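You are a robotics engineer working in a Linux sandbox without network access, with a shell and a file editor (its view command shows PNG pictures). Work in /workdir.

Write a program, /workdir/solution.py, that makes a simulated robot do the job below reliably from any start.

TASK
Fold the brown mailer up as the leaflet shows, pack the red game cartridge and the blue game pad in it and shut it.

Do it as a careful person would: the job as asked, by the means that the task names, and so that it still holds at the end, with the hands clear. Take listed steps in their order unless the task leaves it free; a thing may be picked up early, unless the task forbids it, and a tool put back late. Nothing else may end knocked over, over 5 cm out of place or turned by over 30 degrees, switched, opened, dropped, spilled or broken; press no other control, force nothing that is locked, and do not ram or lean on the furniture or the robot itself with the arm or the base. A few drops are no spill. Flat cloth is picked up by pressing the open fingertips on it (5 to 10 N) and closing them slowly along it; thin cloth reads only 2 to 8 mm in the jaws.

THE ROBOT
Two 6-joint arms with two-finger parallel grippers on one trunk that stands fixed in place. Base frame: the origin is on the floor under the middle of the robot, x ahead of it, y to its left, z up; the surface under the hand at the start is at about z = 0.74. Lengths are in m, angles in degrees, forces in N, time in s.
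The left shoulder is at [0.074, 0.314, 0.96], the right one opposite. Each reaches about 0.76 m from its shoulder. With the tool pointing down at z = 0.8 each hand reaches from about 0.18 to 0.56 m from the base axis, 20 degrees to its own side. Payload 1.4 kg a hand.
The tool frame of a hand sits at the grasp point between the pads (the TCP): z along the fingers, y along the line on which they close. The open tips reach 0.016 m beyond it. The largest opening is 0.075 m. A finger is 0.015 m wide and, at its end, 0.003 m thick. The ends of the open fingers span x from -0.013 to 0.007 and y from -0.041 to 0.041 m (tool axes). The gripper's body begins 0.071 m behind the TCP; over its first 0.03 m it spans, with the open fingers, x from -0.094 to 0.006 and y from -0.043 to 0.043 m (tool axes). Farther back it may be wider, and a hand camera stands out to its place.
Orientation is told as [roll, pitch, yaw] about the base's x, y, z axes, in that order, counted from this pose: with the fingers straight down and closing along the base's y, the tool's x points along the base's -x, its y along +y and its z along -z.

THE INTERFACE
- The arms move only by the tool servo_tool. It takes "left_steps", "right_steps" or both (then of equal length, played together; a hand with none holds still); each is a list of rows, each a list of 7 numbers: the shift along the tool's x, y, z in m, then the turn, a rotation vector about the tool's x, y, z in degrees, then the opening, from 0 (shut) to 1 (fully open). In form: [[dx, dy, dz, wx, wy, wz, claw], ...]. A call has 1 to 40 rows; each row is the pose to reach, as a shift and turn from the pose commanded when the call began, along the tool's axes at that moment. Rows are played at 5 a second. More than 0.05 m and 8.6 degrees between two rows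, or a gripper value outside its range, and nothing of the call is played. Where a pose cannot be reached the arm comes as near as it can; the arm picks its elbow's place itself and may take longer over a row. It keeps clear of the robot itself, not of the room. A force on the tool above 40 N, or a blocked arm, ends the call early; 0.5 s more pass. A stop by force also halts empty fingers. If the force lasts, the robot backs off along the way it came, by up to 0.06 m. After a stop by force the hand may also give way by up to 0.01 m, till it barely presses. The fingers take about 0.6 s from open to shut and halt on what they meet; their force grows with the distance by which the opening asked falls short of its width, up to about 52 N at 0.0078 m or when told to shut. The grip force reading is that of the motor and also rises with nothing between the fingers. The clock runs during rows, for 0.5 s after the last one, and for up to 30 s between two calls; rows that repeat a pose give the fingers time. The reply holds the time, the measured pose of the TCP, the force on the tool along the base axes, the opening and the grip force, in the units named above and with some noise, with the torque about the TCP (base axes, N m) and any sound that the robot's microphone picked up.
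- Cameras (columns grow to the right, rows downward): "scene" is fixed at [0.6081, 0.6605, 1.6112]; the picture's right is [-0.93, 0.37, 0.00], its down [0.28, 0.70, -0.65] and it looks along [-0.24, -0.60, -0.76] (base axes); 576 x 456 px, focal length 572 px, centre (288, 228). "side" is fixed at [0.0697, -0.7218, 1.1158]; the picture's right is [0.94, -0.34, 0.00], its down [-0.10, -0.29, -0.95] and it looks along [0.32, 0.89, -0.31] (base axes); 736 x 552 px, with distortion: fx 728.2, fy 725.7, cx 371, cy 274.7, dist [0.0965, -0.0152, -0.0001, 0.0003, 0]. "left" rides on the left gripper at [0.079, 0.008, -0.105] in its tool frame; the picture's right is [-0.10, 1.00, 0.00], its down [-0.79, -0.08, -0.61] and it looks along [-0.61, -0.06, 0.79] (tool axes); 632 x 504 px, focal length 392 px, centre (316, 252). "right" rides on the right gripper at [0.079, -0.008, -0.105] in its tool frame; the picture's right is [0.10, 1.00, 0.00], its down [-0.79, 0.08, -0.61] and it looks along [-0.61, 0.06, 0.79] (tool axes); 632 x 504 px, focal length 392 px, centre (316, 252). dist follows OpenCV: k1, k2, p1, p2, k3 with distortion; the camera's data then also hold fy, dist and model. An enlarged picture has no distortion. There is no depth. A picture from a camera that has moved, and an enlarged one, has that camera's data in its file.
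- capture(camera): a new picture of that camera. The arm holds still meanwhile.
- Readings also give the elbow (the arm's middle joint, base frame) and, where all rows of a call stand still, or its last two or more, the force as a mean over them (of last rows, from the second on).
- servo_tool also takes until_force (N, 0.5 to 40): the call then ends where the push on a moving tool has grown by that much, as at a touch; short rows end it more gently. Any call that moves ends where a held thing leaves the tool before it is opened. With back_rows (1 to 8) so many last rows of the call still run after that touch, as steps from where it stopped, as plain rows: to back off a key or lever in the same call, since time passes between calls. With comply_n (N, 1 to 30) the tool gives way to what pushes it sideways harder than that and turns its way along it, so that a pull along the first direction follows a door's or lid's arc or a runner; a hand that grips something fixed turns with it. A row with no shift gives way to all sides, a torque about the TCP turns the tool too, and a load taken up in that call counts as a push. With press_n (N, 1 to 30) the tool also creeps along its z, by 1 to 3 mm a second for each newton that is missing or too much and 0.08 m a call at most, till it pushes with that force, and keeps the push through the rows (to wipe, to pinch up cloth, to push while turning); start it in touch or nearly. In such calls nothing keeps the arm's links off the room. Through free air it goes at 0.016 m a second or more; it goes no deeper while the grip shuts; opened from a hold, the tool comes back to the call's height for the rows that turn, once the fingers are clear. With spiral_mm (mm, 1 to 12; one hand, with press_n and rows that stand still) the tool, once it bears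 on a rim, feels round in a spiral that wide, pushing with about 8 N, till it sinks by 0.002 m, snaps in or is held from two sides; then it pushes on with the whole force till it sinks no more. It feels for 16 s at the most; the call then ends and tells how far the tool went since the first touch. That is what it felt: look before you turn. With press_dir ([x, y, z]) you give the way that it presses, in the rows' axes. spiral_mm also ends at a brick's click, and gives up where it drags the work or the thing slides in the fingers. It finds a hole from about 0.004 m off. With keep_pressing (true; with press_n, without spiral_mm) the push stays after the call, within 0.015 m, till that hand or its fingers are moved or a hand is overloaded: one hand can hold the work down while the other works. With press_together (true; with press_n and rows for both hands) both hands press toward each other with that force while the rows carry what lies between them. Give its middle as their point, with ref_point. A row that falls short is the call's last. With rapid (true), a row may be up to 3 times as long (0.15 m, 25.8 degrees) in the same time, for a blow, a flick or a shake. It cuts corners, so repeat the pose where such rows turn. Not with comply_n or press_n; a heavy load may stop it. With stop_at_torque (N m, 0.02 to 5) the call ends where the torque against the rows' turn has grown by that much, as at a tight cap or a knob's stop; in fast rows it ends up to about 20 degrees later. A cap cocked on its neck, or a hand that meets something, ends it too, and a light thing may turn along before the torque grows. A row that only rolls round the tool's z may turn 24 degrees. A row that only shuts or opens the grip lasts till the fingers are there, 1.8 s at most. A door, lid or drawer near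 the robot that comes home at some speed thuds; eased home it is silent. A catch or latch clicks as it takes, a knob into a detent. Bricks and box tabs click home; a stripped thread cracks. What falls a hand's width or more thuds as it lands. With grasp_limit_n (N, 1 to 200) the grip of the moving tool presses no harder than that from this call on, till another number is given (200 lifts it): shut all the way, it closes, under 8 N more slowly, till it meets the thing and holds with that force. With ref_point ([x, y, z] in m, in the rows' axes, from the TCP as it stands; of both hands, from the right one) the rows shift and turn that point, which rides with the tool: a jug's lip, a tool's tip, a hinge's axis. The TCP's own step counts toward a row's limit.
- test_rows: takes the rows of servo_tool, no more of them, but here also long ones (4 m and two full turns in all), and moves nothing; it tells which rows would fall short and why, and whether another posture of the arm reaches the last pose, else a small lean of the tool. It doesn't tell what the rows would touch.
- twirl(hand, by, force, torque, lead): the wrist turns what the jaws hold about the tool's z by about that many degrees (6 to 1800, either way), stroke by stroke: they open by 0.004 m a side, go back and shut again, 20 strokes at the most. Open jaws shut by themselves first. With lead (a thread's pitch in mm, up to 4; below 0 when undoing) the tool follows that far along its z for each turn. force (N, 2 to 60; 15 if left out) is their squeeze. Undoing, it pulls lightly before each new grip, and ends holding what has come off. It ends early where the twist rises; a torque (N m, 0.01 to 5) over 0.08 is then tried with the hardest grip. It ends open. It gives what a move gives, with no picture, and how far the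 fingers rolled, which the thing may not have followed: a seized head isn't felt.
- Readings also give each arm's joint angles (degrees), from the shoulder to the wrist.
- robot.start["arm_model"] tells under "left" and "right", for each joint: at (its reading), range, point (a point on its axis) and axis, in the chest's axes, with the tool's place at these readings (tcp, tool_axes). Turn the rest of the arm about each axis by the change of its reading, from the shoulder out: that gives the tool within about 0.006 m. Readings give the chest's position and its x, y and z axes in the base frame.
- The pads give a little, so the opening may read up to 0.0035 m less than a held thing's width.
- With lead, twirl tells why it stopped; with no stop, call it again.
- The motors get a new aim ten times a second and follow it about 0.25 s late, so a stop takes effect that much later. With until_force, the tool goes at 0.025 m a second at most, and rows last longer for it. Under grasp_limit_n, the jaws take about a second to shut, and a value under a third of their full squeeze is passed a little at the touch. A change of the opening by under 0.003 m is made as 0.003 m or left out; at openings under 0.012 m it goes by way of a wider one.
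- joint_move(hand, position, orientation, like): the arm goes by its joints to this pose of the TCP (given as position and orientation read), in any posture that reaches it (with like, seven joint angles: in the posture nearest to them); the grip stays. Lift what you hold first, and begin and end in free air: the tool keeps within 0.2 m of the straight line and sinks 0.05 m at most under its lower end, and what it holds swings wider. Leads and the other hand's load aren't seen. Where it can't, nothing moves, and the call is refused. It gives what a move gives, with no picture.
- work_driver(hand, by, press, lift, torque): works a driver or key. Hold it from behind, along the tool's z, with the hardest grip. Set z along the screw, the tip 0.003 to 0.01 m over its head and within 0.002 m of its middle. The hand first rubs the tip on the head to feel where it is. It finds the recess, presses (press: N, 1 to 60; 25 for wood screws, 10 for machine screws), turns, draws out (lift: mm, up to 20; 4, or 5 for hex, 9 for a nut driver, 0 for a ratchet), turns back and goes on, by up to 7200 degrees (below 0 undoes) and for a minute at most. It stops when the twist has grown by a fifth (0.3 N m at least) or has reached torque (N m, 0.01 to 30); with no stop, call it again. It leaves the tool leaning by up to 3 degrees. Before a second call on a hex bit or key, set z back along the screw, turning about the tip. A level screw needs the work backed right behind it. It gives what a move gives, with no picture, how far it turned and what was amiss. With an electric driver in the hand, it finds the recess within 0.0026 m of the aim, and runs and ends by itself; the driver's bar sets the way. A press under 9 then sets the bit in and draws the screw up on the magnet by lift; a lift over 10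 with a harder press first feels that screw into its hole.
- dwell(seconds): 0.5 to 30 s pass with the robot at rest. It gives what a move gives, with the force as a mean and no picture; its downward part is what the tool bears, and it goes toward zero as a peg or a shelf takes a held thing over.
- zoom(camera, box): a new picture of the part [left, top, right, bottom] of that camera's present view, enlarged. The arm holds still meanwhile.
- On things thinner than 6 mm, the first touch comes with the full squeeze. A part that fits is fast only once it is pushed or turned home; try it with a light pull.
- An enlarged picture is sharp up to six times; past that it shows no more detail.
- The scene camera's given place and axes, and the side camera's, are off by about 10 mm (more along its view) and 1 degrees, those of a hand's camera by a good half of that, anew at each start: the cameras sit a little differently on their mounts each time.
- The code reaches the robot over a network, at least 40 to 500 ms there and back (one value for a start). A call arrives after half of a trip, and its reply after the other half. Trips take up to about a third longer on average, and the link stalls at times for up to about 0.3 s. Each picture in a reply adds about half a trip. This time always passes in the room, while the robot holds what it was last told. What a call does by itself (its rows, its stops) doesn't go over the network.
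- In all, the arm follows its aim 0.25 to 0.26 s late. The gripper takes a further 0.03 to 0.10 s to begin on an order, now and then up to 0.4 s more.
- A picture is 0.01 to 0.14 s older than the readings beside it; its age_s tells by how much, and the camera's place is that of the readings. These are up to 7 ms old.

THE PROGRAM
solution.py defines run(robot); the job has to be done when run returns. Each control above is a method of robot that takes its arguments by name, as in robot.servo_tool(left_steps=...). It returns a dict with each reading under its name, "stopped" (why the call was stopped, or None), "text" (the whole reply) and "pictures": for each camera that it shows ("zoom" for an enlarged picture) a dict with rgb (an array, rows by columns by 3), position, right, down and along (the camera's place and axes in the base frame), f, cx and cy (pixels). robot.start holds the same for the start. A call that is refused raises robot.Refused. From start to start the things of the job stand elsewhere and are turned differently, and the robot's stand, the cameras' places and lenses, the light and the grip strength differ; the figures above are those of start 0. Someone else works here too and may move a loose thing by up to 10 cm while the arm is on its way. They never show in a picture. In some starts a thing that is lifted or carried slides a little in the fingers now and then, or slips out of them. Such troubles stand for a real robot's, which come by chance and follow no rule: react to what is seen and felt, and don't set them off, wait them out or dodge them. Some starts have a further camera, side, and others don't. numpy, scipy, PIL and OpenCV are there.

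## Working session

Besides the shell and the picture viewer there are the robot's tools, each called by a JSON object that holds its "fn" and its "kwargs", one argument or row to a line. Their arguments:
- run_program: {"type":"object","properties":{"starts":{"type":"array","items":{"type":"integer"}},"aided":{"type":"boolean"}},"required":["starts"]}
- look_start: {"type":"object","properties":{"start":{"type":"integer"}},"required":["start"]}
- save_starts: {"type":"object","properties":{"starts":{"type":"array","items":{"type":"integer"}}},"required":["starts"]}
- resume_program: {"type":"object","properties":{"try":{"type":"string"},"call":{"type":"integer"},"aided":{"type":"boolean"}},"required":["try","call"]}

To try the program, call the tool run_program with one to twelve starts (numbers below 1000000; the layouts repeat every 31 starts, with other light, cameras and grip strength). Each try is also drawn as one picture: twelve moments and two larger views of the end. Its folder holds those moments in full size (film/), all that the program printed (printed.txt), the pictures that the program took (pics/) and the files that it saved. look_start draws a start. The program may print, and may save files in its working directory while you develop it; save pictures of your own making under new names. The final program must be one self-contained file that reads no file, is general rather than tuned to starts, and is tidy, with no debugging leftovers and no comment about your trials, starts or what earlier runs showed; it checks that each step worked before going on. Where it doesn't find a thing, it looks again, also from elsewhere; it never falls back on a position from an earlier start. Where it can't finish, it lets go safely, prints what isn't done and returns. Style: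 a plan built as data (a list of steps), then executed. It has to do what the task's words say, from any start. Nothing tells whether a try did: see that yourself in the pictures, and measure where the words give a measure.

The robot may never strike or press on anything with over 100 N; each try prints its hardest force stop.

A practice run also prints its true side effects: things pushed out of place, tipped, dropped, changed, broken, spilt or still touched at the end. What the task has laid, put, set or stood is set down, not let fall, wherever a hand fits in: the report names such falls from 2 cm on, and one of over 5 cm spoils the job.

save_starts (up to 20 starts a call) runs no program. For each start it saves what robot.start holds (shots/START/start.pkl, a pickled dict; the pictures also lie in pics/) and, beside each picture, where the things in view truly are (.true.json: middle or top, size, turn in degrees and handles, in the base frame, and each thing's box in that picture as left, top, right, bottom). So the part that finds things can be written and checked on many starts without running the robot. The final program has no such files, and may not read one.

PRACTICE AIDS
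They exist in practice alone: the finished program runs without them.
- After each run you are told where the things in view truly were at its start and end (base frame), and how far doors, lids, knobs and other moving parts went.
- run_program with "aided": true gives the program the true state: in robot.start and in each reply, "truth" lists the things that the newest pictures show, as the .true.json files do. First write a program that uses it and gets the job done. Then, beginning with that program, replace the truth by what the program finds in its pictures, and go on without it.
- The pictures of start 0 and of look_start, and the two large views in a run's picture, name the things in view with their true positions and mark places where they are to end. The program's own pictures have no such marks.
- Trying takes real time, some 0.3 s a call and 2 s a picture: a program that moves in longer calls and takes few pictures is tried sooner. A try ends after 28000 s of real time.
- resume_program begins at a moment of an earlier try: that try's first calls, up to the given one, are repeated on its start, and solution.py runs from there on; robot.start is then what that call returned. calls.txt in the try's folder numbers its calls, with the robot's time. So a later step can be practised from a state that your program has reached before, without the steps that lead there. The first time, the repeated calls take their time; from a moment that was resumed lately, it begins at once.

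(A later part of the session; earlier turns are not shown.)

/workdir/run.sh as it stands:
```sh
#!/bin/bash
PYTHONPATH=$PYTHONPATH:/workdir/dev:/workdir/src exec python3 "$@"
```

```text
truly, at the end (base frame, m): brown mailer middle [0.367, 0.006, 0.742], turned -180.0 degrees; red game cartridge middle [0.409, 0.37, 0.748], turned -131.0 degrees; brown mailer inside top [0.367, 0.002, 0.743], turned -180.0 degrees; blue game pad middle [0.552, -0.333, 0.748], turned -91.0 degrees; brown mailer back wall middle [0.367, -0.072, 0.742], turned to -0.0 degrees (shut 90.0, open 0.0); brown mailer right outer wall middle [0.255, 0.005, 0.741], turned to -0.2 degrees (shut 90.0, open 0.0); brown mailer front wall middle [0.367, 0.084, 0.742], turned to 0.0 degrees (shut 90.0, open 0.0); brown mailer right back ear middle [0.266, -0.071, 0.742], turned to 0.0 degrees (shut 90.0, open 0.0); brown mailer right front ear middle [0.266, 0.082, 0.742], turned to 0.0 degrees (shut 90.0, open 0.0); brown mailer right wall top middle [0.222, 0.005, 0.741], turned to 0.0 degrees (shut 90.0, open 0.0); brown mailer left outer wall middle [0.48, 0.006, 0.742], turned to 0.0 degrees (shut 90.0, open 0.0); brown mailer left back ear middle [0.469, -0.07, 0.742], turned to 0.1 degrees (shut 90.0, open 0.0); brown mailer lid middle [0.368, -0.149, 0.742], turned to 0.0 degrees (shut 90.0, open 0.0); brown mailer left front ear middle [0.468, 0.083, 0.742], turned to 0.0 degrees (shut 90.0, open 0.0); brown mailer right lid wing middle [0.275, -0.149, 0.742], turned to 0.0 degrees (shut 90.0, open 0.0); brown mailer right inner wall middle [0.191, 0.005, 0.741], turned to 0.0 degrees (shut 90.0, open 0.0)
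truly, parts that move: brown mailer left front ear turns from 90 (shut) to 0 (open) degrees: -0 at the start, -0.1 to 0.1 on the way, 0 at the end; brown mailer front wall turns from 90 (shut) to 0 (open) degrees: 0 at the start, 0 to 0.1 on the way, 0 at the end; brown mailer left outer wall turns from 90 (shut) to 0 (open) degrees: -0 at the start, -0 to -0 on the way, 0 at the end; brown mailer left wall top turns from 90 (shut) to 0 (open) degrees: -0 at the start, -0 to 0.1 on the way, 0.1 at the end; brown mailer right front ear turns from 90 (shut) to 0 (open) degrees: -0 at the start, -0 to -0 on the way, 0 at the end; brown mailer left inner wall turns from 90 (shut) to 0 (open) degrees: -0 at the start, -0 to -0 on the way, -0 at the end; brown mailer left back ear turns from 90 (shut) to 0 (open) degrees: 0 at the start, 0 to 0.1 on the way, 0.1 at the end; brown mailer right outer wall turns from 90 (shut) to 0 (open) degrees: -0 at the start, -0.2 to -0 on the way, -0.2 at the end
ok 4

start 162: the program ran to its end; ended at 146 s after 73 calls; force stops 0; side effects: none; picture: runs/072_start162/film.png
truly, at the start (base frame, m): brown mailer middle [0.48, -0.096, 0.741], turned 96.0 degrees; red game cartridge middle [0.491, 0.301, 0.748], turned -23.0 degrees; brown mailer inside top [0.476, -0.097, 0.743], turned 96.0 degrees; blue game pad middle [0.412, -0.279, 0.748], turned -128.0 degrees; brown mailer left lid wing middle [0.337, -0.206, 0.741], turned to 0.0 degrees (shut 90.0, open 0.0); brown mailer left back ear middle [0.415, -0.205, 0.741], turned to 0.0 degrees (shut 90.0, open 0.0); brown mailer lid middle [0.327, -0.113, 0.741], turned to -0.0 degrees (shut 90.0, open 0.0); brown mailer right lid wing middle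 [0.316, -0.021, 0.741], turned to 0.0 degrees (shut 90.0, open 0.0); brown mailer right back ear middle [0.393, -0.004, 0.741], turned to 0.0 degrees (shut 90.0, open 0.0); brown mailer tuck flap middle [0.255, -0.121, 0.741], turned to -0.0 degrees (shut 90.0, open 0.0); brown mailer back wall middle [0.403, -0.105, 0.741], turned to -0.0 degrees (shut 90.0, open 0.0); brown mailer right inner wall middle [0.461, 0.079, 0.741], turned to -0.0 degrees (shut 90.0, open 0.0); brown mailer right wall top middle [0.464, 0.048, 0.741], turned to -0.0 degrees (shut 90.0, open 0.0); brown mailer left outer wall middle [0.493, -0.208, 0.741], turned to -0.0 degrees (shut 90.0, open 0.0); brown mailer right outer wall middle [0.468, 0.016, 0.741], turned to -0.0 degrees (shut 90.0, open 0.0); brown mailer left wall top middle [0.496, -0.24, 0.741], turned to -0.0 degrees (shut 90.0, open 0.0)
truly, at the end (base frame, m): brown mailer middle [0.362, 0.004, 0.742], turned -180.0 degrees; red game cartridge middle [0.491, 0.301, 0.748], turned -23.0 degrees; brown mailer inside top [0.362, 0.0, 0.743], turned -180.0 degrees; blue game pad middle [0.385, -0.371, 0.748], turned -88.0 degrees; brown mailer back wall middle [0.362, -0.074, 0.742], turned to -0.0 degrees (shut 90.0, open 0.0); brown mailer front wall middle [0.361, 0.082, 0.742], turned to -0.0 degrees (shut 90.0, open 0.0); brown mailer right outer wall middle [0.249, 0.003, 0.742], turned to 0.0 degrees (shut 90.0, open 0.0); brown mailer right back ear middle [0.261, -0.073, 0.742], turned to 0.1 degrees (shut 90.0, open 0.0); brown mailer left outer wall middle [0.474, 0.005, 0.742], turned to 0.0 degrees (shut 90.0, open 0.0); brown mailer right front ear middle [0.26, 0.08, 0.741], turned to -0.0 degrees (shut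 90.0, open 0.0); brown mailer left back ear middle [0.463, -0.072, 0.742], turned to 0.1 degrees (shut 90.0, open 0.0); brown mailer right wall top middle [0.217, 0.003, 0.742], turned to 0.4 degrees (shut 90.0, open 0.0); brown mailer lid middle [0.362, -0.15, 0.741], turned to 0.0 degrees (shut 90.0, open 0.0); brown mailer left front ear middle [0.462, 0.081, 0.742], turned to 0.1 degrees (shut 90.0, open 0.0); brown mailer left wall top middle [0.506, 0.005, 0.742], turned to 0.0 degrees (shut 90.0, open 0.0); brown mailer right lid wing middle [0.269, -0.151, 0.742], turned to 0.1 degrees (shut 90.0, open 0.0)
truly, parts that move: brown mailer left lid wing turns from 90 (shut) to 0 (open) degrees: 0 at the start, 0 to 0 on the way, -0 at the end; brown mailer left back ear turns from 90 (shut) to 0 (open) degrees: 0 at the start, 0 to 0.1 on the way, 0.1 at the end; brown mailer lid turns from 90 (shut) to 0 (open) degrees: -0 at the start, -0 to -0 on the way, 0 at the end; brown mailer right lid wing turns from 90 (shut) to 0 (open) degrees: 0 at the start, 0 to 0.1 on the way, 0.1 at the end; brown mailer right back ear turns from 90 (shut) to 0 (open) degrees: 0 at the start, 0 to 0.1 on the way, 0.1 at the end; brown mailer tuck flap turns from 90 (shut) to 0 (open) degrees: -0 at the start, -0 to 0.1 on the way, 0.1 at the end; brown mailer back wall turns from 90 (shut) to 0 (open) degrees: -0 at the start, -0 to -0 on the way, -0 at the end; brown mailer right inner wall turns from 90 (shut) to 0 (open) degrees: -0 at the start, -0 to -0 on the way, -0 at the end
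ok 4

start 149: the program ran to its end; ended at 140 s after 74 calls; force stops 0; side effects: none; picture: runs/072_start149/film.png
truly, at the start (base frame, m): brown mailer middle [0.378, -0.053, 0.741], turned -82.0 degrees; red game cartridge middle [0.439, 0.27, 0.748], turned 57.0 degrees; brown mailer inside top [0.382, -0.053, 0.743], turned -82.0 degrees; blue game pad middle [0.488, -0.339, 0.748], turned 93.0 degrees; brown mailer left front ear middle [0.289, 0.037, 0.741], turned to -0.0 degrees (shut 90.0, open 0.0); brown mailer left wall top middle [0.359, 0.091, 0.741], turned to -0.0 degrees (shut 90.0, open 0.0); brown mailer left outer wall middle [0.363, 0.058, 0.741], turned to -0.0 degrees (shut 90.0, open 0.0); brown mailer left inner wall middle [0.355, 0.122, 0.741], turned to -0.0 degrees (shut 90.0, open 0.0); brown mailer front wall middle [0.301, -0.063, 0.741], turned to 0.0 degrees (shut 90.0, open 0.0); brown mailer left back ear middle [0.44, 0.058, 0.741], turned to 0.0 degrees (shut 90.0, open 0.0); brown mailer back wall middle [0.456, -0.043, 0.741], turned to -0.0 degrees (shut 90.0, open 0.0); brown mailer right front ear middle [0.316, -0.164, 0.741], turned to -0.0 degrees (shut 90.0, open 0.0); brown mailer left lid wing middle [0.519, 0.06, 0.741], turned to 0.0 degrees (shut 90.0, open 0.0); brown mailer right outer wall middle [0.393, -0.165, 0.741], turned to -0.0 degrees (shut 90.0, open 0.0); brown mailer lid middle [0.531, -0.032, 0.741], turned to -0.0 degrees (shut 90.0, open 0.0); brown mailer right inner wall middle [0.402, -0.228, 0.741], turned to -0.0 degrees (shut 90.0, open 0.0)
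truly, at the end (base frame, m): brown mailer middle [0.357, 0.007, 0.742], turned 2.0 degrees; red game cartridge middle [0.442, 0.349, 0.748], turned 92.0 degrees; brown mailer inside top [0.357, 0.011, 0.743], turned 2.0 degrees; blue game pad middle [0.488, -0.339, 0.748], turned 93.0 degrees; brown mailer back wall middle [0.354, 0.085, 0.742], turned to -0.0 degrees (shut 90.0, open 0.0); brown mailer left outer wall middle [0.245, 0.003, 0.742], turned to 0.0 degrees (shut 90.0, open 0.0); brown mailer front wall middle [0.36, -0.07, 0.742], turned to 0.0 degrees (shut 90.0, open 0.0); brown mailer left back ear middle [0.253, 0.08, 0.742], turned to 0.1 degrees (shut 90.0, open 0.0); brown mailer left front ear middle [0.259, -0.073, 0.742], turned to 0.1 degrees (shut 90.0, open 0.0); brown mailer left wall top middle [0.212, 0.002, 0.742], turned to -0.0 degrees (shut 90.0, open 0.0); brown mailer right outer wall middle [0.47, 0.011, 0.742], turned to 0.0 degrees (shut 90.0, open 0.0); brown mailer left inner wall middle [0.181, 0.001, 0.742], turned to -0.0 degrees (shut 90.0, open 0.0); brown mailer right back ear middle [0.456, 0.087, 0.742], turned to 0.1 degrees (shut 90.0, open 0.0); brown mailer right front ear middle [0.461, -0.066, 0.741], turned to -0.0 degrees (shut 90.0, open 0.0); brown mailer lid middle [0.352, 0.161, 0.742], turned to 0.0 degrees (shut 90.0, open 0.0); brown mailer left lid wing middle [0.259, 0.158, 0.741], turned to -0.0 degrees (shut 90.0, open 0.0)
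truly, parts that move: brown mailer left front ear turns from 90 (shut) to 0 (open) degrees: -0 at the start, -0 to 0.1 on the way, 0.1 at the end; brown mailer left wall top turns from 90 (shut) to 0 (open) degrees: -0 at the start, -0 to -0 on the way, -0 at the end; brown mailer left outer wall turns from 90 (shut) to 0 (open) degrees: -0 at the start, -0 to -0 on the way, 0 at the end; brown mailer left inner wall turns from 90 (shut) to 0 (open) degrees: -0 at the start, -0 to -0 on the way, -0 at the end; brown mailer front wall turns from 90 (shut) to 0 (open) degrees: 0 at the start, 0 to 0.1 on the way, 0 at the end; brown mailer left back ear turns from 90 (shut) to 0 (open) degrees: 0 at the start, -0.1 to 0.1 on the way, 0.1 at the end; brown mailer back wall turns from 90 (shut) to 0 (open) degrees: -0 at the start, -0 to -0 on the way, -0 at the end; brown mailer right front ear turns from 90 (shut) to 0 (open) degrees: -0 at the start, -0 to 0.1 on the way, -0 at the end
ok 4

start 118: the program ran to its end; ended at 133 s after 68 calls; force stops 0; side effects: none; picture: runs/072_start118/film.png
truly, at the start (base frame, m): brown mailer middle [0.378, -0.053, 0.741], turned -82.0 degrees; red game cartridge middle [0.439, 0.27, 0.748], turned 57.0 degrees; brown mailer inside top [0.382, -0.053, 0.743], turned -82.0 degrees; blue game pad middle [0.488, -0.339, 0.748], turned 93.0 degrees; brown mailer left wall top middle [0.359, 0.091, 0.741], turned to -0.0 degrees (shut 90.0, open 0.0); brown mailer left outer wall middle [0.363, 0.058, 0.741], turned to -0.0 degrees (shut 90.0, open 0.0); brown mailer left front ear middle [0.289, 0.037, 0.741], turned to -0.0 degrees (shut 90.0, open 0.0); brown mailer left inner wall middle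 [0.355, 0.122, 0.741], turned to -0.0 degrees (shut 90.0, open 0.0); brown mailer left back ear middle [0.44, 0.058, 0.741], turned to 0.0 degrees (shut 90.0, open 0.0); brown mailer front wall middle [0.301, -0.063, 0.741], turned to 0.0 degrees (shut 90.0, open 0.0); brown mailer back wall middle [0.456, -0.043, 0.741], turned to -0.0 degrees (shut 90.0, open 0.0); brown mailer left lid wing middle [0.519, 0.06, 0.741], turned to 0.0 degrees (shut 90.0, open 0.0); brown mailer lid middle [0.531, -0.032, 0.741], turned to -0.0 degrees (shut 90.0, open 0.0); brown mailer right front ear middle [0.316, -0.164, 0.741], turned to -0.0 degrees (shut 90.0, open 0.0); brown mailer right outer wall middle [0.393, -0.165, 0.741], turned to -0.0 degrees (shut 90.0, open 0.0); brown mailer right back ear middle [0.468, -0.143, 0.741], turned to 0.0 degrees (shut 90.0, open 0.0)
truly, at the end (base frame, m): brown mailer middle [0.355, 0.011, 0.742], turned 2.0 degrees; red game cartridge middle [0.443, 0.352, 0.748], turned 93.0 degrees; brown mailer inside top [0.355, 0.015, 0.743], turned 2.0 degrees; blue game pad middle [0.488, -0.339, 0.748], turned 93.0 degrees; brown mailer left outer wall middle [0.243, 0.006, 0.742], turned to 0.0 degrees (shut 90.0, open 0.0); brown mailer front wall middle [0.358, -0.067, 0.742], turned to 0.0 degrees (shut 90.0, open 0.0); brown mailer back wall middle [0.352, 0.089, 0.742], turned to -0.0 degrees (shut 90.0, open 0.0); brown mailer left front ear middle [0.257, -0.07, 0.742], turned to 0.1 degrees (shut 90.0, open 0.0); brown mailer left back ear middle [0.251, 0.083, 0.742], turned to 0.1 degrees (shut 90.0, open 0.0); brown mailer left wall top middle [0.21, 0.005, 0.742], turned to -0.0 degrees (shut 90.0, open 0.0); brown mailer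 left inner wall middle [0.179, 0.004, 0.742], turned to -0.0 degrees (shut 90.0, open 0.0); brown mailer right outer wall middle [0.468, 0.015, 0.742], turned to 0.0 degrees (shut 90.0, open 0.0); brown mailer right front ear middle [0.459, -0.062, 0.741], turned to -0.0 degrees (shut 90.0, open 0.0); brown mailer right back ear middle [0.453, 0.091, 0.742], turned to 0.1 degrees (shut 90.0, open 0.0); brown mailer lid middle [0.349, 0.165, 0.741], turned to 0.0 degrees (shut 90.0, open 0.0); brown mailer left lid wing middle [0.256, 0.161, 0.741], turned to -0.0 degrees (shut 90.0, open 0.0)
truly, parts that move: brown mailer left wall top turns from 90 (shut) to 0 (open) degrees: -0 at the start, -0 to -0 on the way, -0 at the end; brown mailer left outer wall turns from 90 (shut) to 0 (open) degrees: -0 at the start, -0 to -0 on the way, 0 at the end; brown mailer left front ear turns from 90 (shut) to 0 (open) degrees: -0 at the start, -0 to 0.1 on the way, 0.1 at the end; brown mailer left inner wall turns from 90 (shut) to 0 (open) degrees: -0 at the start, -0 to -0 on the way, -0 at the end; brown mailer left back ear turns from 90 (shut) to 0 (open) degrees: 0 at the start, -0.1 to 0.1 on the way, 0.1 at the end; brown mailer front wall turns from 90 (shut) to 0 (open) degrees: 0 at the start, 0 to 0.1 on the way, 0 at the end; brown mailer back wall turns from 90 (shut) to 0 (open) degrees: -0 at the start, -0 to -0 on the way, -0 at the end; brown mailer left lid wing turns from 90 (shut) to 0 (open) degrees: 0 at the start, 0 to 0.1 on the way, -0 at the end
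ok 4

start 166: the program ran to its end; ended at 307 s after 136 calls; force stops 0; side effects: none; picture: runs/072_start166/film.png
truly, at the start (base frame, m): brown mailer middle [0.517, -0.023, 0.741], turned 129.0 degrees; red game cartridge middle [0.653, 0.237, 0.748], turned -9.0 degrees; brown mailer inside top [0.514, -0.025, 0.743], turned 129.0 degrees; blue game pad middle [0.764, -0.232, 0.748], turned -73.0 degrees; brown mailer left lid wing middle [0.456, -0.192, 0.741], turned to 0.0 degrees (shut 90.0, open 0.0); brown mailer tuck flap middle [0.341, -0.166, 0.741], turned to -0.0 degrees (shut 90.0, open 0.0); folded yellow t-shirt middle [0.686, 0.725, 0.771], turned -89.0 degrees; folded yellow t-shirt middle [0.678, 0.716, 0.75], turned -91.0 degrees
truly, at the end (base frame, m): brown mailer middle [0.443, -0.008, 0.742], turned 179.0 degrees; red game cartridge middle [0.546, 0.331, 0.748], turned 0.0 degrees; brown mailer inside top [0.443, -0.012, 0.743], turned 179.0 degrees; blue game pad middle [0.547, -0.343, 0.748], turned -90.0 degrees; brown mailer right outer wall middle [0.33, -0.007, 0.741], turned to -0.6 degrees (shut 90.0, open 0.0); brown mailer front wall middle [0.444, 0.07, 0.741], turned to 0.0 degrees (shut 90.0, open 0.0); brown mailer right front ear middle [0.342, 0.07, 0.742], turned to 0.0 degrees (shut 90.0, open 0.0); brown mailer back wall middle [0.442, -0.086, 0.742], turned to -0.0 degrees (shut 90.0, open 0.0); brown mailer right back ear middle [0.341, -0.083, 0.742], turned to 0.0 degrees (shut 90.0, open 0.0); brown mailer right wall top middle [0.298, -0.006, 0.741], turned to -0.0 degrees (shut 90.0, open 0.0); brown mailer right inner wall middle [0.266, -0.006, 0.741], turned to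 -0.0 degrees (shut 90.0, open 0.0); brown mailer left outer wall middle [0.555, -0.009, 0.742], turned to 0.1 degrees (shut 90.0, open 0.0); brown mailer left front ear middle [0.545, 0.067, 0.741], turned to -0.0 degrees (shut 90.0, open 0.0); brown mailer left back ear middle [0.543, -0.086, 0.742], turned to 0.1 degrees (shut 90.0, open 0.0); brown mailer lid middle [0.441, -0.162, 0.741], turned to 0.0 degrees (shut 90.0, open 0.0); brown mailer right lid wing middle [0.348, -0.161, 0.741], turned to -0.0 degrees (shut 90.0, open 0.0)
truly, parts that move: brown mailer left lid wing turns from 90 (shut) to 0 (open) degrees: 0 at the start, 0 to 0 on the way, 0 at the end; brown mailer tuck flap turns from 90 (shut) to 0 (open) degrees: -0 at the start, -0 to 0.1 on the way, 0.1 at the end; brown mailer right inner wall turns from 90 (shut) to 0 (open) degrees: 0 at the start, 0 to 0 on the way, -0 at the end; brown mailer right wall top turns from 90 (shut) to 0 (open) degrees: -0 at the start, -0 to -0 on the way, -0 at the end; brown mailer right outer wall turns from 90 (shut) to 0 (open) degrees: -0 at the start, -0.6 to -0 on the way, -0.6 at the end; brown mailer right front ear turns from 90 (shut) to 0 (open) degrees: -0 at the start, -0.1 to -0 on the way, 0 at the end; brown mailer right back ear turns from 90 (shut) to 0 (open) degrees: 0 at the start, 0 to 0 on the way, 0 at the end; brown mailer right lid wing turns from 90 (shut) to 0 (open) degrees: 0 at the start, 0 to 0 on the way, -0 at the end
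ok 4

start 148: the program ran to its end; ended at 128 s after 63 calls; force stops 0; side effects: none; picture: runs/072_start148/film.png
truly, at the start (base frame, m): brown mailer middle [0.494, -0.056, 0.741], turned 158.0 degrees; red game cartridge middle [0.493, 0.166, 0.748], turned -5.0 degrees; brown mailer inside top [0.493, -0.06, 0.743], turned 158.0 degrees; blue game pad middle [0.48, -0.432, 0.748], turned -122.0 degrees; brown mailer right lid wing middle [0.35, -0.165, 0.741], turned to 0.0 degrees (shut 90.0, open 0.0); brown mailer tuck flap middle [0.409, -0.267, 0.741], turned to -0.0 degrees (shut 90.0, open 0.0); brown mailer lid middle [0.436, -0.199, 0.741], turned to -0.0 degrees (shut 90.0, open 0.0); brown mailer right back ear middle [0.372, -0.089, 0.741], turned to 0.0 degrees (shut 90.0, open 0.0); brown mailer back wall middle [0.465, -0.129, 0.741], turned to -0.0 degrees (shut 90.0, open 0.0); brown mailer left lid wing middle [0.523, -0.234, 0.741], turned to 0.0 degrees (shut 90.0, open 0.0); brown mailer right outer wall middle [0.39, -0.014, 0.741], turned to -0.0 degrees (shut 90.0, open 0.0); brown mailer right wall top middle [0.36, -0.002, 0.741], turned to -0.0 degrees (shut 90.0, open 0.0); brown mailer right inner wall middle [0.331, 0.01, 0.741], turned to -0.0 degrees (shut 90.0, open 0.0); brown mailer left back ear middle [0.559, -0.165, 0.741], turned to 0.0 degrees (shut 90.0, open 0.0); brown mailer right front ear middle [0.429, 0.053, 0.741], turned to -0.0 degrees (shut 90.0, open 0.0); brown mailer left outer wall middle [0.598, -0.098, 0.741], turned to -0.0 degrees (shut 90.0, open 0.0)
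truly, at the end (base frame, m): brown mailer middle [0.407, -0.004, 0.742], turned 178.0 degrees; red game cartridge middle [0.495, 0.336, 0.748], turned 89.0 degrees; brown mailer inside top [0.407, -0.008, 0.743], turned 178.0 degrees; blue game pad middle [0.48, -0.432, 0.748], turned -122.0 degrees; brown mailer front wall middle [0.411, 0.073, 0.742], turned to 0.0 degrees (shut 90.0, open 0.0); brown mailer right front ear middle [0.31, 0.077, 0.742], turned to 0.0 degrees (shut 90.0, open 0.0); brown mailer right outer wall middle [0.295, 0.001, 0.741], turned to -0.2 degrees (shut 90.0, open 0.0); brown mailer back wall middle [0.404, -0.082, 0.742], turned to -0.0 degrees (shut 90.0, open 0.0); brown mailer left front ear middle [0.512, 0.068, 0.742], turned to 0.0 degrees (shut 90.0, open 0.0); brown mailer left outer wall middle [0.52, -0.009, 0.742], turned to 0.1 degrees (shut 90.0, open 0.0); brown mailer right wall top middle [0.263, 0.002, 0.741], turned to 0.0 degrees (shut 90.0, open 0.0); brown mailer right back ear middle [0.303, -0.076, 0.742], turned to 0.0 degrees (shut 90.0, open 0.0); brown mailer left back ear middle [0.505, -0.085, 0.742], turned to 0.1 degrees (shut 90.0, open 0.0); brown mailer left wall top middle [0.552, -0.01, 0.742], turned to -0.0 degrees (shut 90.0, open 0.0); brown mailer right inner wall middle [0.231, 0.003, 0.741], turned to -0.0 degrees (shut 90.0, open 0.0); brown mailer lid middle [0.401, -0.159, 0.741], turned to 0.0 degrees (shut 90.0, open 0.0)
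truly, parts that move: brown mailer right lid wing turns from 90 (shut) to 0 (open) degrees: 0 at the start, 0 to 0.1 on the way, 0.1 at the end; brown mailer tuck flap turns from 90 (shut) to 0 (open) degrees: -0 at the start, -0 to 0.3 on the way, 0.3 at the end; brown mailer lid turns from 90 (shut) to 0 (open) degrees: -0 at the start, -0 to -0 on the way, 0 at the end; brown mailer right back ear turns from 90 (shut) to 0 (open) degrees: 0 at the start, 0 to 0 on the way, 0 at the end; brown mailer back wall turns from 90 (shut) to 0 (open) degrees: -0 at the start, -0 to -0 on the way, -0 at the end; brown mailer left lid wing turns from 90 (shut) to 0 (open) degrees: 0 at the start, 0 to 0 on the way, 0 at the end; brown mailer right outer wall turns from 90 (shut) to 0 (open) degrees: -0 at the start, -0.2 to -0 on the way, -0.2 at the end; brown mailer right wall top turns from 90 (shut) to 0 (open) degrees: -0 at the start, -0 to -0 on the way, 0 at the end
ok 4

start 157: the program ran to its end; ended at 228 s after 101 calls; force stops 0; side effects: none; picture: runs/072_start157/film.png
truly, at the start (base frame, m): brown mailer middle [0.486, -0.117, 0.741], turned -89.0 degrees; red game cartridge middle [0.497, 0.155, 0.748], turned 41.0 degrees; brown mailer inside top [0.49, -0.117, 0.743], turned -89.0 degrees; blue game pad middle [0.574, -0.389, 0.748], turned -35.0 degrees; folded yellow t-shirt middle [0.586, 0.625, 0.771], turned -89.0 degrees; folded yellow t-shirt middle [0.578, 0.617, 0.75], turned -91.0 degrees; brown mailer right inner wall middle [0.489, -0.293, 0.741], turned to -0.0 degrees (shut 90.0, open 0.0); brown mailer right wall top middle [0.489, -0.261, 0.741], turned to -0.0 degrees (shut 90.0, open 0.0); brown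 mailer right front ear middle [0.412, -0.219, 0.741], turned to -0.0 degrees (shut 90.0, open 0.0)
truly, at the end (base frame, m): brown mailer middle [0.363, 0.001, 0.742], turned 0.0 degrees; red game cartridge middle [0.501, 0.343, 0.748], turned 91.0 degrees; brown mailer inside top [0.363, 0.005, 0.743], turned 0.0 degrees; blue game pad middle [0.574, -0.389, 0.748], turned -35.0 degrees; brown mailer front wall middle [0.363, -0.076, 0.742], turned to -0.0 degrees (shut 90.0, open 0.0); brown mailer left outer wall middle [0.25, 0.001, 0.741], turned to -0.2 degrees (shut 90.0, open 0.0); brown mailer left front ear middle [0.262, -0.076, 0.742], turned to 0.1 degrees (shut 90.0, open 0.0); brown mailer back wall middle [0.362, 0.079, 0.742], turned to -0.0 degrees (shut 90.0, open 0.0); brown mailer right front ear middle [0.464, -0.075, 0.742], turned to 0.0 degrees (shut 90.0, open 0.0); brown mailer right outer wall middle [0.475, 0.002, 0.742], turned to 0.0 degrees (shut 90.0, open 0.0); brown mailer left back ear middle [0.261, 0.077, 0.742], turned to 0.1 degrees (shut 90.0, open 0.0); brown mailer left wall top middle [0.218, 0.0, 0.741], turned to 0.0 degrees (shut 90.0, open 0.0); brown mailer right back ear middle [0.463, 0.078, 0.742], turned to 0.1 degrees (shut 90.0, open 0.0); brown mailer right wall top middle [0.507, 0.002, 0.742], turned to 0.1 degrees (shut 90.0, open 0.0); brown mailer left inner wall middle [0.186, 0.0, 0.741], turned to 0.0 degrees (shut 90.0, open 0.0); brown mailer lid middle [0.362, 0.156, 0.741], turned to 0.0 degrees (shut 90.0, open 0.0)
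truly, parts that move: brown mailer right inner wall turns from 90 (shut) to 0 (open) degrees: -0 at the start, -0 to -0 on the way, -0 at the end; brown mailer right wall top turns from 90 (shut) to 0 (open) degrees: -0 at the start, -0 to 0.1 on the way, 0.1 at the end; brown mailer right front ear turns from 90 (shut) to 0 (open) degrees: -0 at the start, -0.1 to 0.1 on the way, 0 at the end; brown mailer left inner wall turns from 90 (shut) to 0 (open) degrees: -0 at the start, -0 to -0 on the way, 0 at the end; brown mailer left wall top turns from 90 (shut) to 0 (open) degrees: -0 at the start, -0 to -0 on the way, 0 at the end; brown mailer left front ear turns from 90 (shut) to 0 (open) degrees: -0 at the start, -0 to 0.1 on the way, 0.1 at the end; brown mailer left outer wall turns from 90 (shut) to 0 (open) degrees: -0 at the start, -0.2 to -0 on the way, -0.2 at the end; brown mailer right outer wall turns from 90 (shut) to 0 (open) degrees: -0 at the start, -0 to 0.1 on the way, 0 at the end
ok 4
```

```bash
cd /workdir && ls && cat dev/mk.py && ls tries 2>/dev/null | tail -5
```

```text
__pycache__
dev
pics
run.sh
runs
shots
solution.py
src
start0
#!/usr/bin/env python3
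"""mk.py [extra dev files]: src/*.py + extras -> solution.py"""
import sys,glob,re,py_compile
parts=sorted(glob.glob('/workdir/src/[a-y]_*.py'))+(['/workdir/dev/'+f for f in sys.argv[1:]] if sys.argv[1:] else glob.glob('/workdir/src/z_*.py'))
out='\n\n'.join(re.sub(r'^from ([a-z]_\w+|xp|xq|x\w+lib) import \*\n+','',open(f).read(),flags=re.M) for f in parts)
if not sys.argv[1:]: out=''.join(l for l in out.splitlines(True) if not l.rstrip().endswith('# dev'))
open('/workdir/solution.py','w').write(out); py_compile.compile('/workdir/solution.py',doraise=True); print(len(out.splitlines()),'lines')
```

```bash
cd /workdir && ls runs | tail -15; ls runs/072* | head -30; time ./run.sh dev/dry2.py 22 3 2>&1 | tail -20
```

```text
071_start160
071_start161
071_start170
072_start118
072_start148
072_start149
072_start150
072_start155
072_start157
072_start160
072_start161
072_start162
072_start166
072_start168
072_start170
runs/072_start118:
calls.txt
ck19.pkl
ck36.pkl
ck42.pkl
ck68.pkl
film
film.png
log.txt
pics
printed.txt
see011.json
see013.json
see016.json
see018.json
see046.json
see055.json
see059.json
see068.json
solution.py
view004.pkl
view006.pkl
view009.pkl
view011.pkl
view013.pkl
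view016.pkl
view018.pkl
view020.pkl
view022.pkl
view035.pkl
3 [354. 161.  25.] t=889 pics=65 cpu=41 ['blu(10, -5, 0)', 'red(10, -5, 0)', 'blu(10, -5, 0)'] 
real	0m43.949s
user	0m42.995s
sys	0m0.257s
```

```bash
cd /workdir && python3 dev/mk.py && grep -n "# dev\|open(\|truth" solution.py | head; wc -l solution.py
```

```text
2024 lines
2024 solution.py
```

```bash
cd /workdir && for s in 160 161 170 155; do echo == $s; cut -c1-220 runs/072_start$s/log.txt | tail -25; done
```

```text
== 160
  item#22 left red [0.4 0. ] [415.1 228.3] err [  5.1 -19.7  -3.6]
  item#24 left red [0.4 0.1] [415.6 228.5] err [  5.6 -19.5  -4. ]
  #28 picked [-1.2 -1.1  0.4  0.1 -0.   0.1] op52.9 | x 294 y -28 yaw -103
  #33 put [-1.8 -0.1 -3.1  0.1 -0.6 -0. ] op52.9 | 
  item#36 left red [ 0.4 -0.1] [419.5 340.2] err [ 10.5 -18.8  -3.8]
== 1 clear the cartridge away ck37 t=62 cpu=8 [ 294.  -28. -103.]  
  item#38 scene blu [ 1.  -0.5] [ 480.8 -269.4] err [0.8 9.6 0.6]
  item#40 right blu [0.5 0.2] [ 459.  -302.9] err [-21.  -23.9  -2.7]
  item#42 right blu [0.5 0.2] [ 459.2 -305.5] err [-20.8 -26.5  -4.1]
  #47 picked [0.7 0.  1.5 0.1 0.3 0.1] op46.9 | 
  #51 put [ 0.7 -1.7 -0.1 -0.1  0.6 -0.1] op46.9 | 
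  item#54 right blu [0.7 0.1] [ 458.9 -362.4] err [-24.1 -26.4  -3. ]
== 2 clear the pad away ck55 t=88 cpu=10 [ 294.  -28. -103.]  
  see#58 l q0.99 d[-0.7 -0.   0.1] e[ -7.1 -13.4  -2.9]
  #60 drag [array([-0.2,  5.3]), array([ 6.3, -0.1])] [array([ 2.2,  0. , -5. ]), array([-1.4,  1.3, -5.7])] goal [360.    0.  209.6] op0.0 | x 349 y 6 yaw -140
  #61 drag [array([-1. ,  5.3]), array([6.7, 0.4])] [array([ 2.2,  0.6, -4.7]), array([-0.9,  1.2, -5.5])] goal [360.    0.  209.6] op0.0 | 
  #62 drag [array([-1.4,  5.2]), array([6.5, 1.2])] [array([ 2.3,  1.2, -4.6]), array([-0.4,  1.2, -5.4])] goal [360.    0.  209.6] op0.0 | 
  see#67 l q1.0 d[-12.   -7.1   7. ] e[ -3.3 -15.8  -3.4]
  see#73 l q1.0 d[ 0.2 -0.3  0.1] e[ -3.1 -16.1  -3.3]
  #75 drag [array([-5.1,  3.8]), array([-5. ,  0.5])] [array([ 1.3, -1. , -4.6]), array([-2.3,  2.5, -7.6])] goal [360.   0. 180.] op0.0 | x 364 y 13 yaw -173
  #76 drag [array([-6. ,  3.8]), array([-2.8, -1. ])] [array([ 0.9, -0.7, -4.5]), array([-2.5,  2.5, -7.6])] goal [360.   0. 180.] op0.0 | x 363 y 14
  #77 drag [array([-6.2,  3.2]), array([-2.1, -1.7])] [array([ 0.3, -0.4, -4.1]), array([-2.7,  2.2, -7.4])] goal [360.   0. 180.] op0.0 | 
  see#82 l q0.99 d[-4.1 -1.6  3.6] e[ -3.2 -16.2  -3.4]
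== 3 lay the blank across ck82 t=146 cpu=15 [ 363.   14. -173.]  
END ok 4 [ 363.   14. -173.] 
== 161
  #29 picked [ 2.3 -0.6 -0.  -0.   0.5  0.1] op52.8 | x 381 y -158 yaw -97
  #32 put [ 0.8 -0.1  0.   0.1  0.2 -0.1] op52.8 | 
  item#35 left red [ 0.7 -0.8] [498.9 340.8] err [-0.1  3.8 -0.3]
== 1 clear the cartridge away ck36 t=73 cpu=8 [ 381. -158.  -97.]  
  item#37 scene blu [ 1.  -0.6] [ 475.7 -339.7] err [ 2.7 28.3 -0.6]
  item#39 right blu [0.6 0.8] [ 479.8 -369.6] err [ 6.8 -1.6  1.5]
  item#41 right blu [0.6 0.5] [ 481.  -369.7] err [ 8.  -1.7  1.2]
  #47 picked [-0.1  0.9  0.3  0.2 -0.6 -0. ] op47.1 | 
  #51 put [-0.7 -1.1  0.   0.  -0.5  0.2] op47.1 | 
  item#54 right blu [0.6 0.6] [ 501.1 -382.8] err [ 7.1 -1.8  1. ]
== 2 clear the pad away ck55 t=102 cpu=10 [ 381. -158.  -97.]  
  see#58 l q1.0 d[-0.3 -1.9  0.3] e[ 5.7 -0.1  0.6]
  shifted
  see#64 l q0.99 d[0. 0. 0.] e[ 5.8 -0.1  0.6]
  #66 drag [array([13.6,  5.9]), array([1.6, 2.6])] [array([ 4. ,  1.4, -4.5]), array([-2. ,  2.8, -7.8])] goal [360.   0. 180.] op0.0 | x 331 y -15 yaw -167
  #67 drag [array([3.1, 1.3]), array([ 4.6, -1.3])] [array([ 4.3,  1.6, -4.7]), array([-1.5,  2.3, -7.6])] goal [360.   0. 180.] op0.0 | x 330 y -12 yaw -168
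  #67 drag [array([3.1, 1.3]), array([ 4.6, -1.3])] [array([ 4.3,  1.6, -4.7]), array([-1.5,  2.3, -7.6])] goal [360.   0. 180.] op0.0 | 
  see#71 l q0.79 d[-20.3  -8.9  12.1] e[5.9 3.  0.1]
  see#76 l q1.0 d[ 0.8 -1.6 -0.1] e[ 6.7  1.4 -0. ]
  #78 drag [array([-3. ,  1.7]), array([1.1, 1. ])] [array([ 1.9, -0.7, -4.9]), array([-0.9,  2.8, -7.6])] goal [360.   0. 180.] op0.0 | x 354 y -7 yaw -179
  #78 drag [array([-3. ,  1.7]), array([1.1, 1. ])] [array([ 1.9, -0.7, -4.9]), array([-0.9,  2.8, -7.6])] goal [360.   0. 180.] op0.0 | 
  #78 drag [array([-3. ,  1.7]), array([1.1, 1. ])] [array([ 1.9, -0.7, -4.9]), array([-0.9,  2.8, -7.6])] goal [360.   0. 180.] op0.0 | 
  see#82 l q0.98 d[-1.2 -1.7  0.7] e[ 5.7  4.  -0.3]
== 3 lay the blank across ck82 t=165 cpu=16 [ 354.   -7. -179.]  
END ok 4 [ 354.   -7. -179.] 
== 170
== 1 clear the cartridge away ck39 t=78 cpu=9 [458.  41. -47.]  
  item#40 scene blu [ 0.8 -0.7] [ 342.8 -147.8] err [ 5.8  8.2 -0.7]
  item#42 right blu [ 0.7 -0.2] [ 325.9 -156.1] err [-11.1  -0.1   1.1]
  item#44 right blu [ 0.7 -0.5] [ 325.6 -157.4] err [-11.4  -1.4   1.3]
  #49 picked [ 0.6  1.   2.1 -0.5 -0.   0.2] op0.0 | 
clear the pad away: the blue game pad is not in the fingers
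  see#53 l q0.99 d[-0.8 -1.   0.1] e[-15.3   2.9   0.5]
  item#56 right blu [0.7 0.2] [ 258.  -170.3] err [-10.   -1.3   0.1]
  item#58 right blu [ 0.6 -0.2] [ 258.6 -172.7] err [-9.4 -3.7  0.7]
  #64 picked [ 0.8  0.7  0.6 -0.3  0.1 -0. ] op47.0 | 
  #67 put [ 2.1  0.4 -0.5 -0.2  0.3 -0.2] op47.0 | 
  item#70 right blu [ 0.9 -0.4] [ 356.7 -340.9] err [-8.3  1.1  0.6]
== 2 clear the pad away ck71 t=140 cpu=13 [458.  41. -47.]  
  see#75 l q0.98 d[-0.6  1.9 -0.1] e[-15.9   4.9   0.4]
  #77 drag [array([-4.8, -1.5]), array([-0.5, -6.1])] [array([-2.5, -2.1, -7.7]), array([-1. ,  1.6, -4.7])] goal [360.   0. 360.] op0.0 | x 377 y 12 yaw -7
  #78 drag [array([-2.4,  0.6]), array([-0.7, -6. ])] [array([-2.7, -2.1, -7.5]), array([-1.1,  0.9, -4.5])] goal [360.   0. 360.] op0.0 | x 376 y 11 yaw -6
  #79 drag [array([-1.2,  1.3]), array([-1.3, -4.2])] [array([-2.7, -2. , -7.9]), array([-1.2,  0.3, -4.3])] goal [360.   0. 360.] op0.0 | 
  see#83 l q0.83 d[-1.8 12.3 -5.6] e[-16.5   2.7   0.4]
  see#88 l q1.0 d[-1.   0.9 -0.1] e[-17.5   3.6   0.3]
  #90 drag [array([-2. , -0.7]), array([-5.7,  0.8])] [array([-1.5, -2.7, -7.3]), array([ 1.8, -0.6, -4.8])] goal [360.   0. 360.] op0.0 | x 378 y 0 yaw -1
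  #91 drag [array([-1.3,  0.3]), array([-6.4,  0.2])] [array([-1.5, -2.7, -7.4]), array([ 1.4, -0.4, -4.7])] goal [360.   0. 360.] op0.0 | 
  #92 drag [array([-1.5,  0.6]), array([-5.5, -0.8])] [array([-1.6, -2.7, -7.2]), array([ 0.7, -0.5, -4.3])] goal [360.   0. 360.] op0.0 | 
  see#97 l q0.97 d[-1.1  3.   0.3] e[-15.4   3.8   0.3]
== 3 lay the blank across ck97 t=200 cpu=18 [377.  -1.   0.]  
END ok 4 [377.  -1.   0.] 
== 155
  item#20 scene red [ 0.7 -0.8] [534.7 268.8] err [-12.3  -7.2  -1. ]
  item#22 left red [0.6 0.1] [537.2 280.8] err [-9.8  4.8 -0. ]
  #30 picked [ 0.1  1.2 -0.7 -0.1  0.3  0. ] op53.0 | x 307 y 98 yaw -77
  #34 put [ 1.2 -0.6 -4.2  0.2 -0.4 -0. ] op53.0 | 
  item#37 left red [0.6 0.1] [458.  380.7] err [-12.    7.7   0.7]
== 1 clear the cartridge away ck38 t=76 cpu=8 [307.  98. -77.]  
  item#39 scene blu [ 0.8 -0.6] [ 417.2 -260.7] err [-16.8  -3.7  -0.2]
  item#41 right blu [0.4 0.3] [ 426.2 -255.6] err [-7.8  1.4  0.5]
  #44 picked [-0.1  0.1 -0.2 -0.1  0.1  0. ] op47.2 | 
  #48 put [ 1.6  0.2 -2.2 -0.2 -0.   0.1] op47.2 | 
  item#51 right blu [0.5 0.1] [ 420.3 -340.7] err [-7.7 -1.7 -1. ]
== 2 clear the pad away ck52 t=103 cpu=9 [307.  98. -77.]  
  see#56 l q1.0 d[ 0.7 -1.2 -0.1] e[-9.6  1.1  0.1]
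  #58 drag [array([ 0.5, -0.4]), array([ 7.9, -0.8])] [array([-1.3, -2.3, -7.3]), array([ 2.7, -0. , -4.2])] goal [360.   0. 360.] op0.0 | x 340 y 11 yaw -15
  #59 drag [array([ 0.7, -0.5]), array([ 3.7, -0.3])] [array([-1.3, -2.3, -7.3]), array([ 3.2,  0. , -4.4])] goal [360.   0. 360.] op0.0 | 
  #59 drag [array([ 0.7, -0.5]), array([ 3.7, -0.3])] [array([-1.3, -2.3, -7.3]), array([ 3.2,  0. , -4.4])] goal [360.   0. 360.] op0.0 | 
  see#63 l q0.12 d[0. 0. 0.] e[ 17.8 -10.6  15. ]
  see#63 l q1.0 d[-1.1 -2.3  0.6] e[-9.9  1.8  1.2]
  see#68 l q1.0 d[ 0.7  0.5 -0.3] e[-9.3  2.3  0.9]
  #70 drag [array([ 0.8, -1.6]), array([-0.7,  0.5])] [array([-0.5, -3. , -6.7]), array([ 2.1,  0.8, -4.8])] goal [360.   0. 360.] op0.0 | x 366 y 1 yaw -3
  #70 drag [array([ 0.8, -1.6]), array([-0.7,  0.5])] [array([-0.5, -3. , -6.7]), array([ 2.1,  0.8, -4.8])] goal [360.   0. 360.] op0.0 | 
  #70 drag [array([ 0.8, -1.6]), array([-0.7,  0.5])] [array([-0.5, -3. , -6.7]), array([ 2.1,  0.8, -4.8])] goal [360.   0. 360.] op0.0 | 
  see#74 l q0.91 d[-3.2  2.9 -1.9] e[-9.3  2.5  1.1]
== 3 lay the blank across ck74 t=164 cpu=15 [366.   1.  -3.]  
END ok 4 [366.   1.  -3.] 
```

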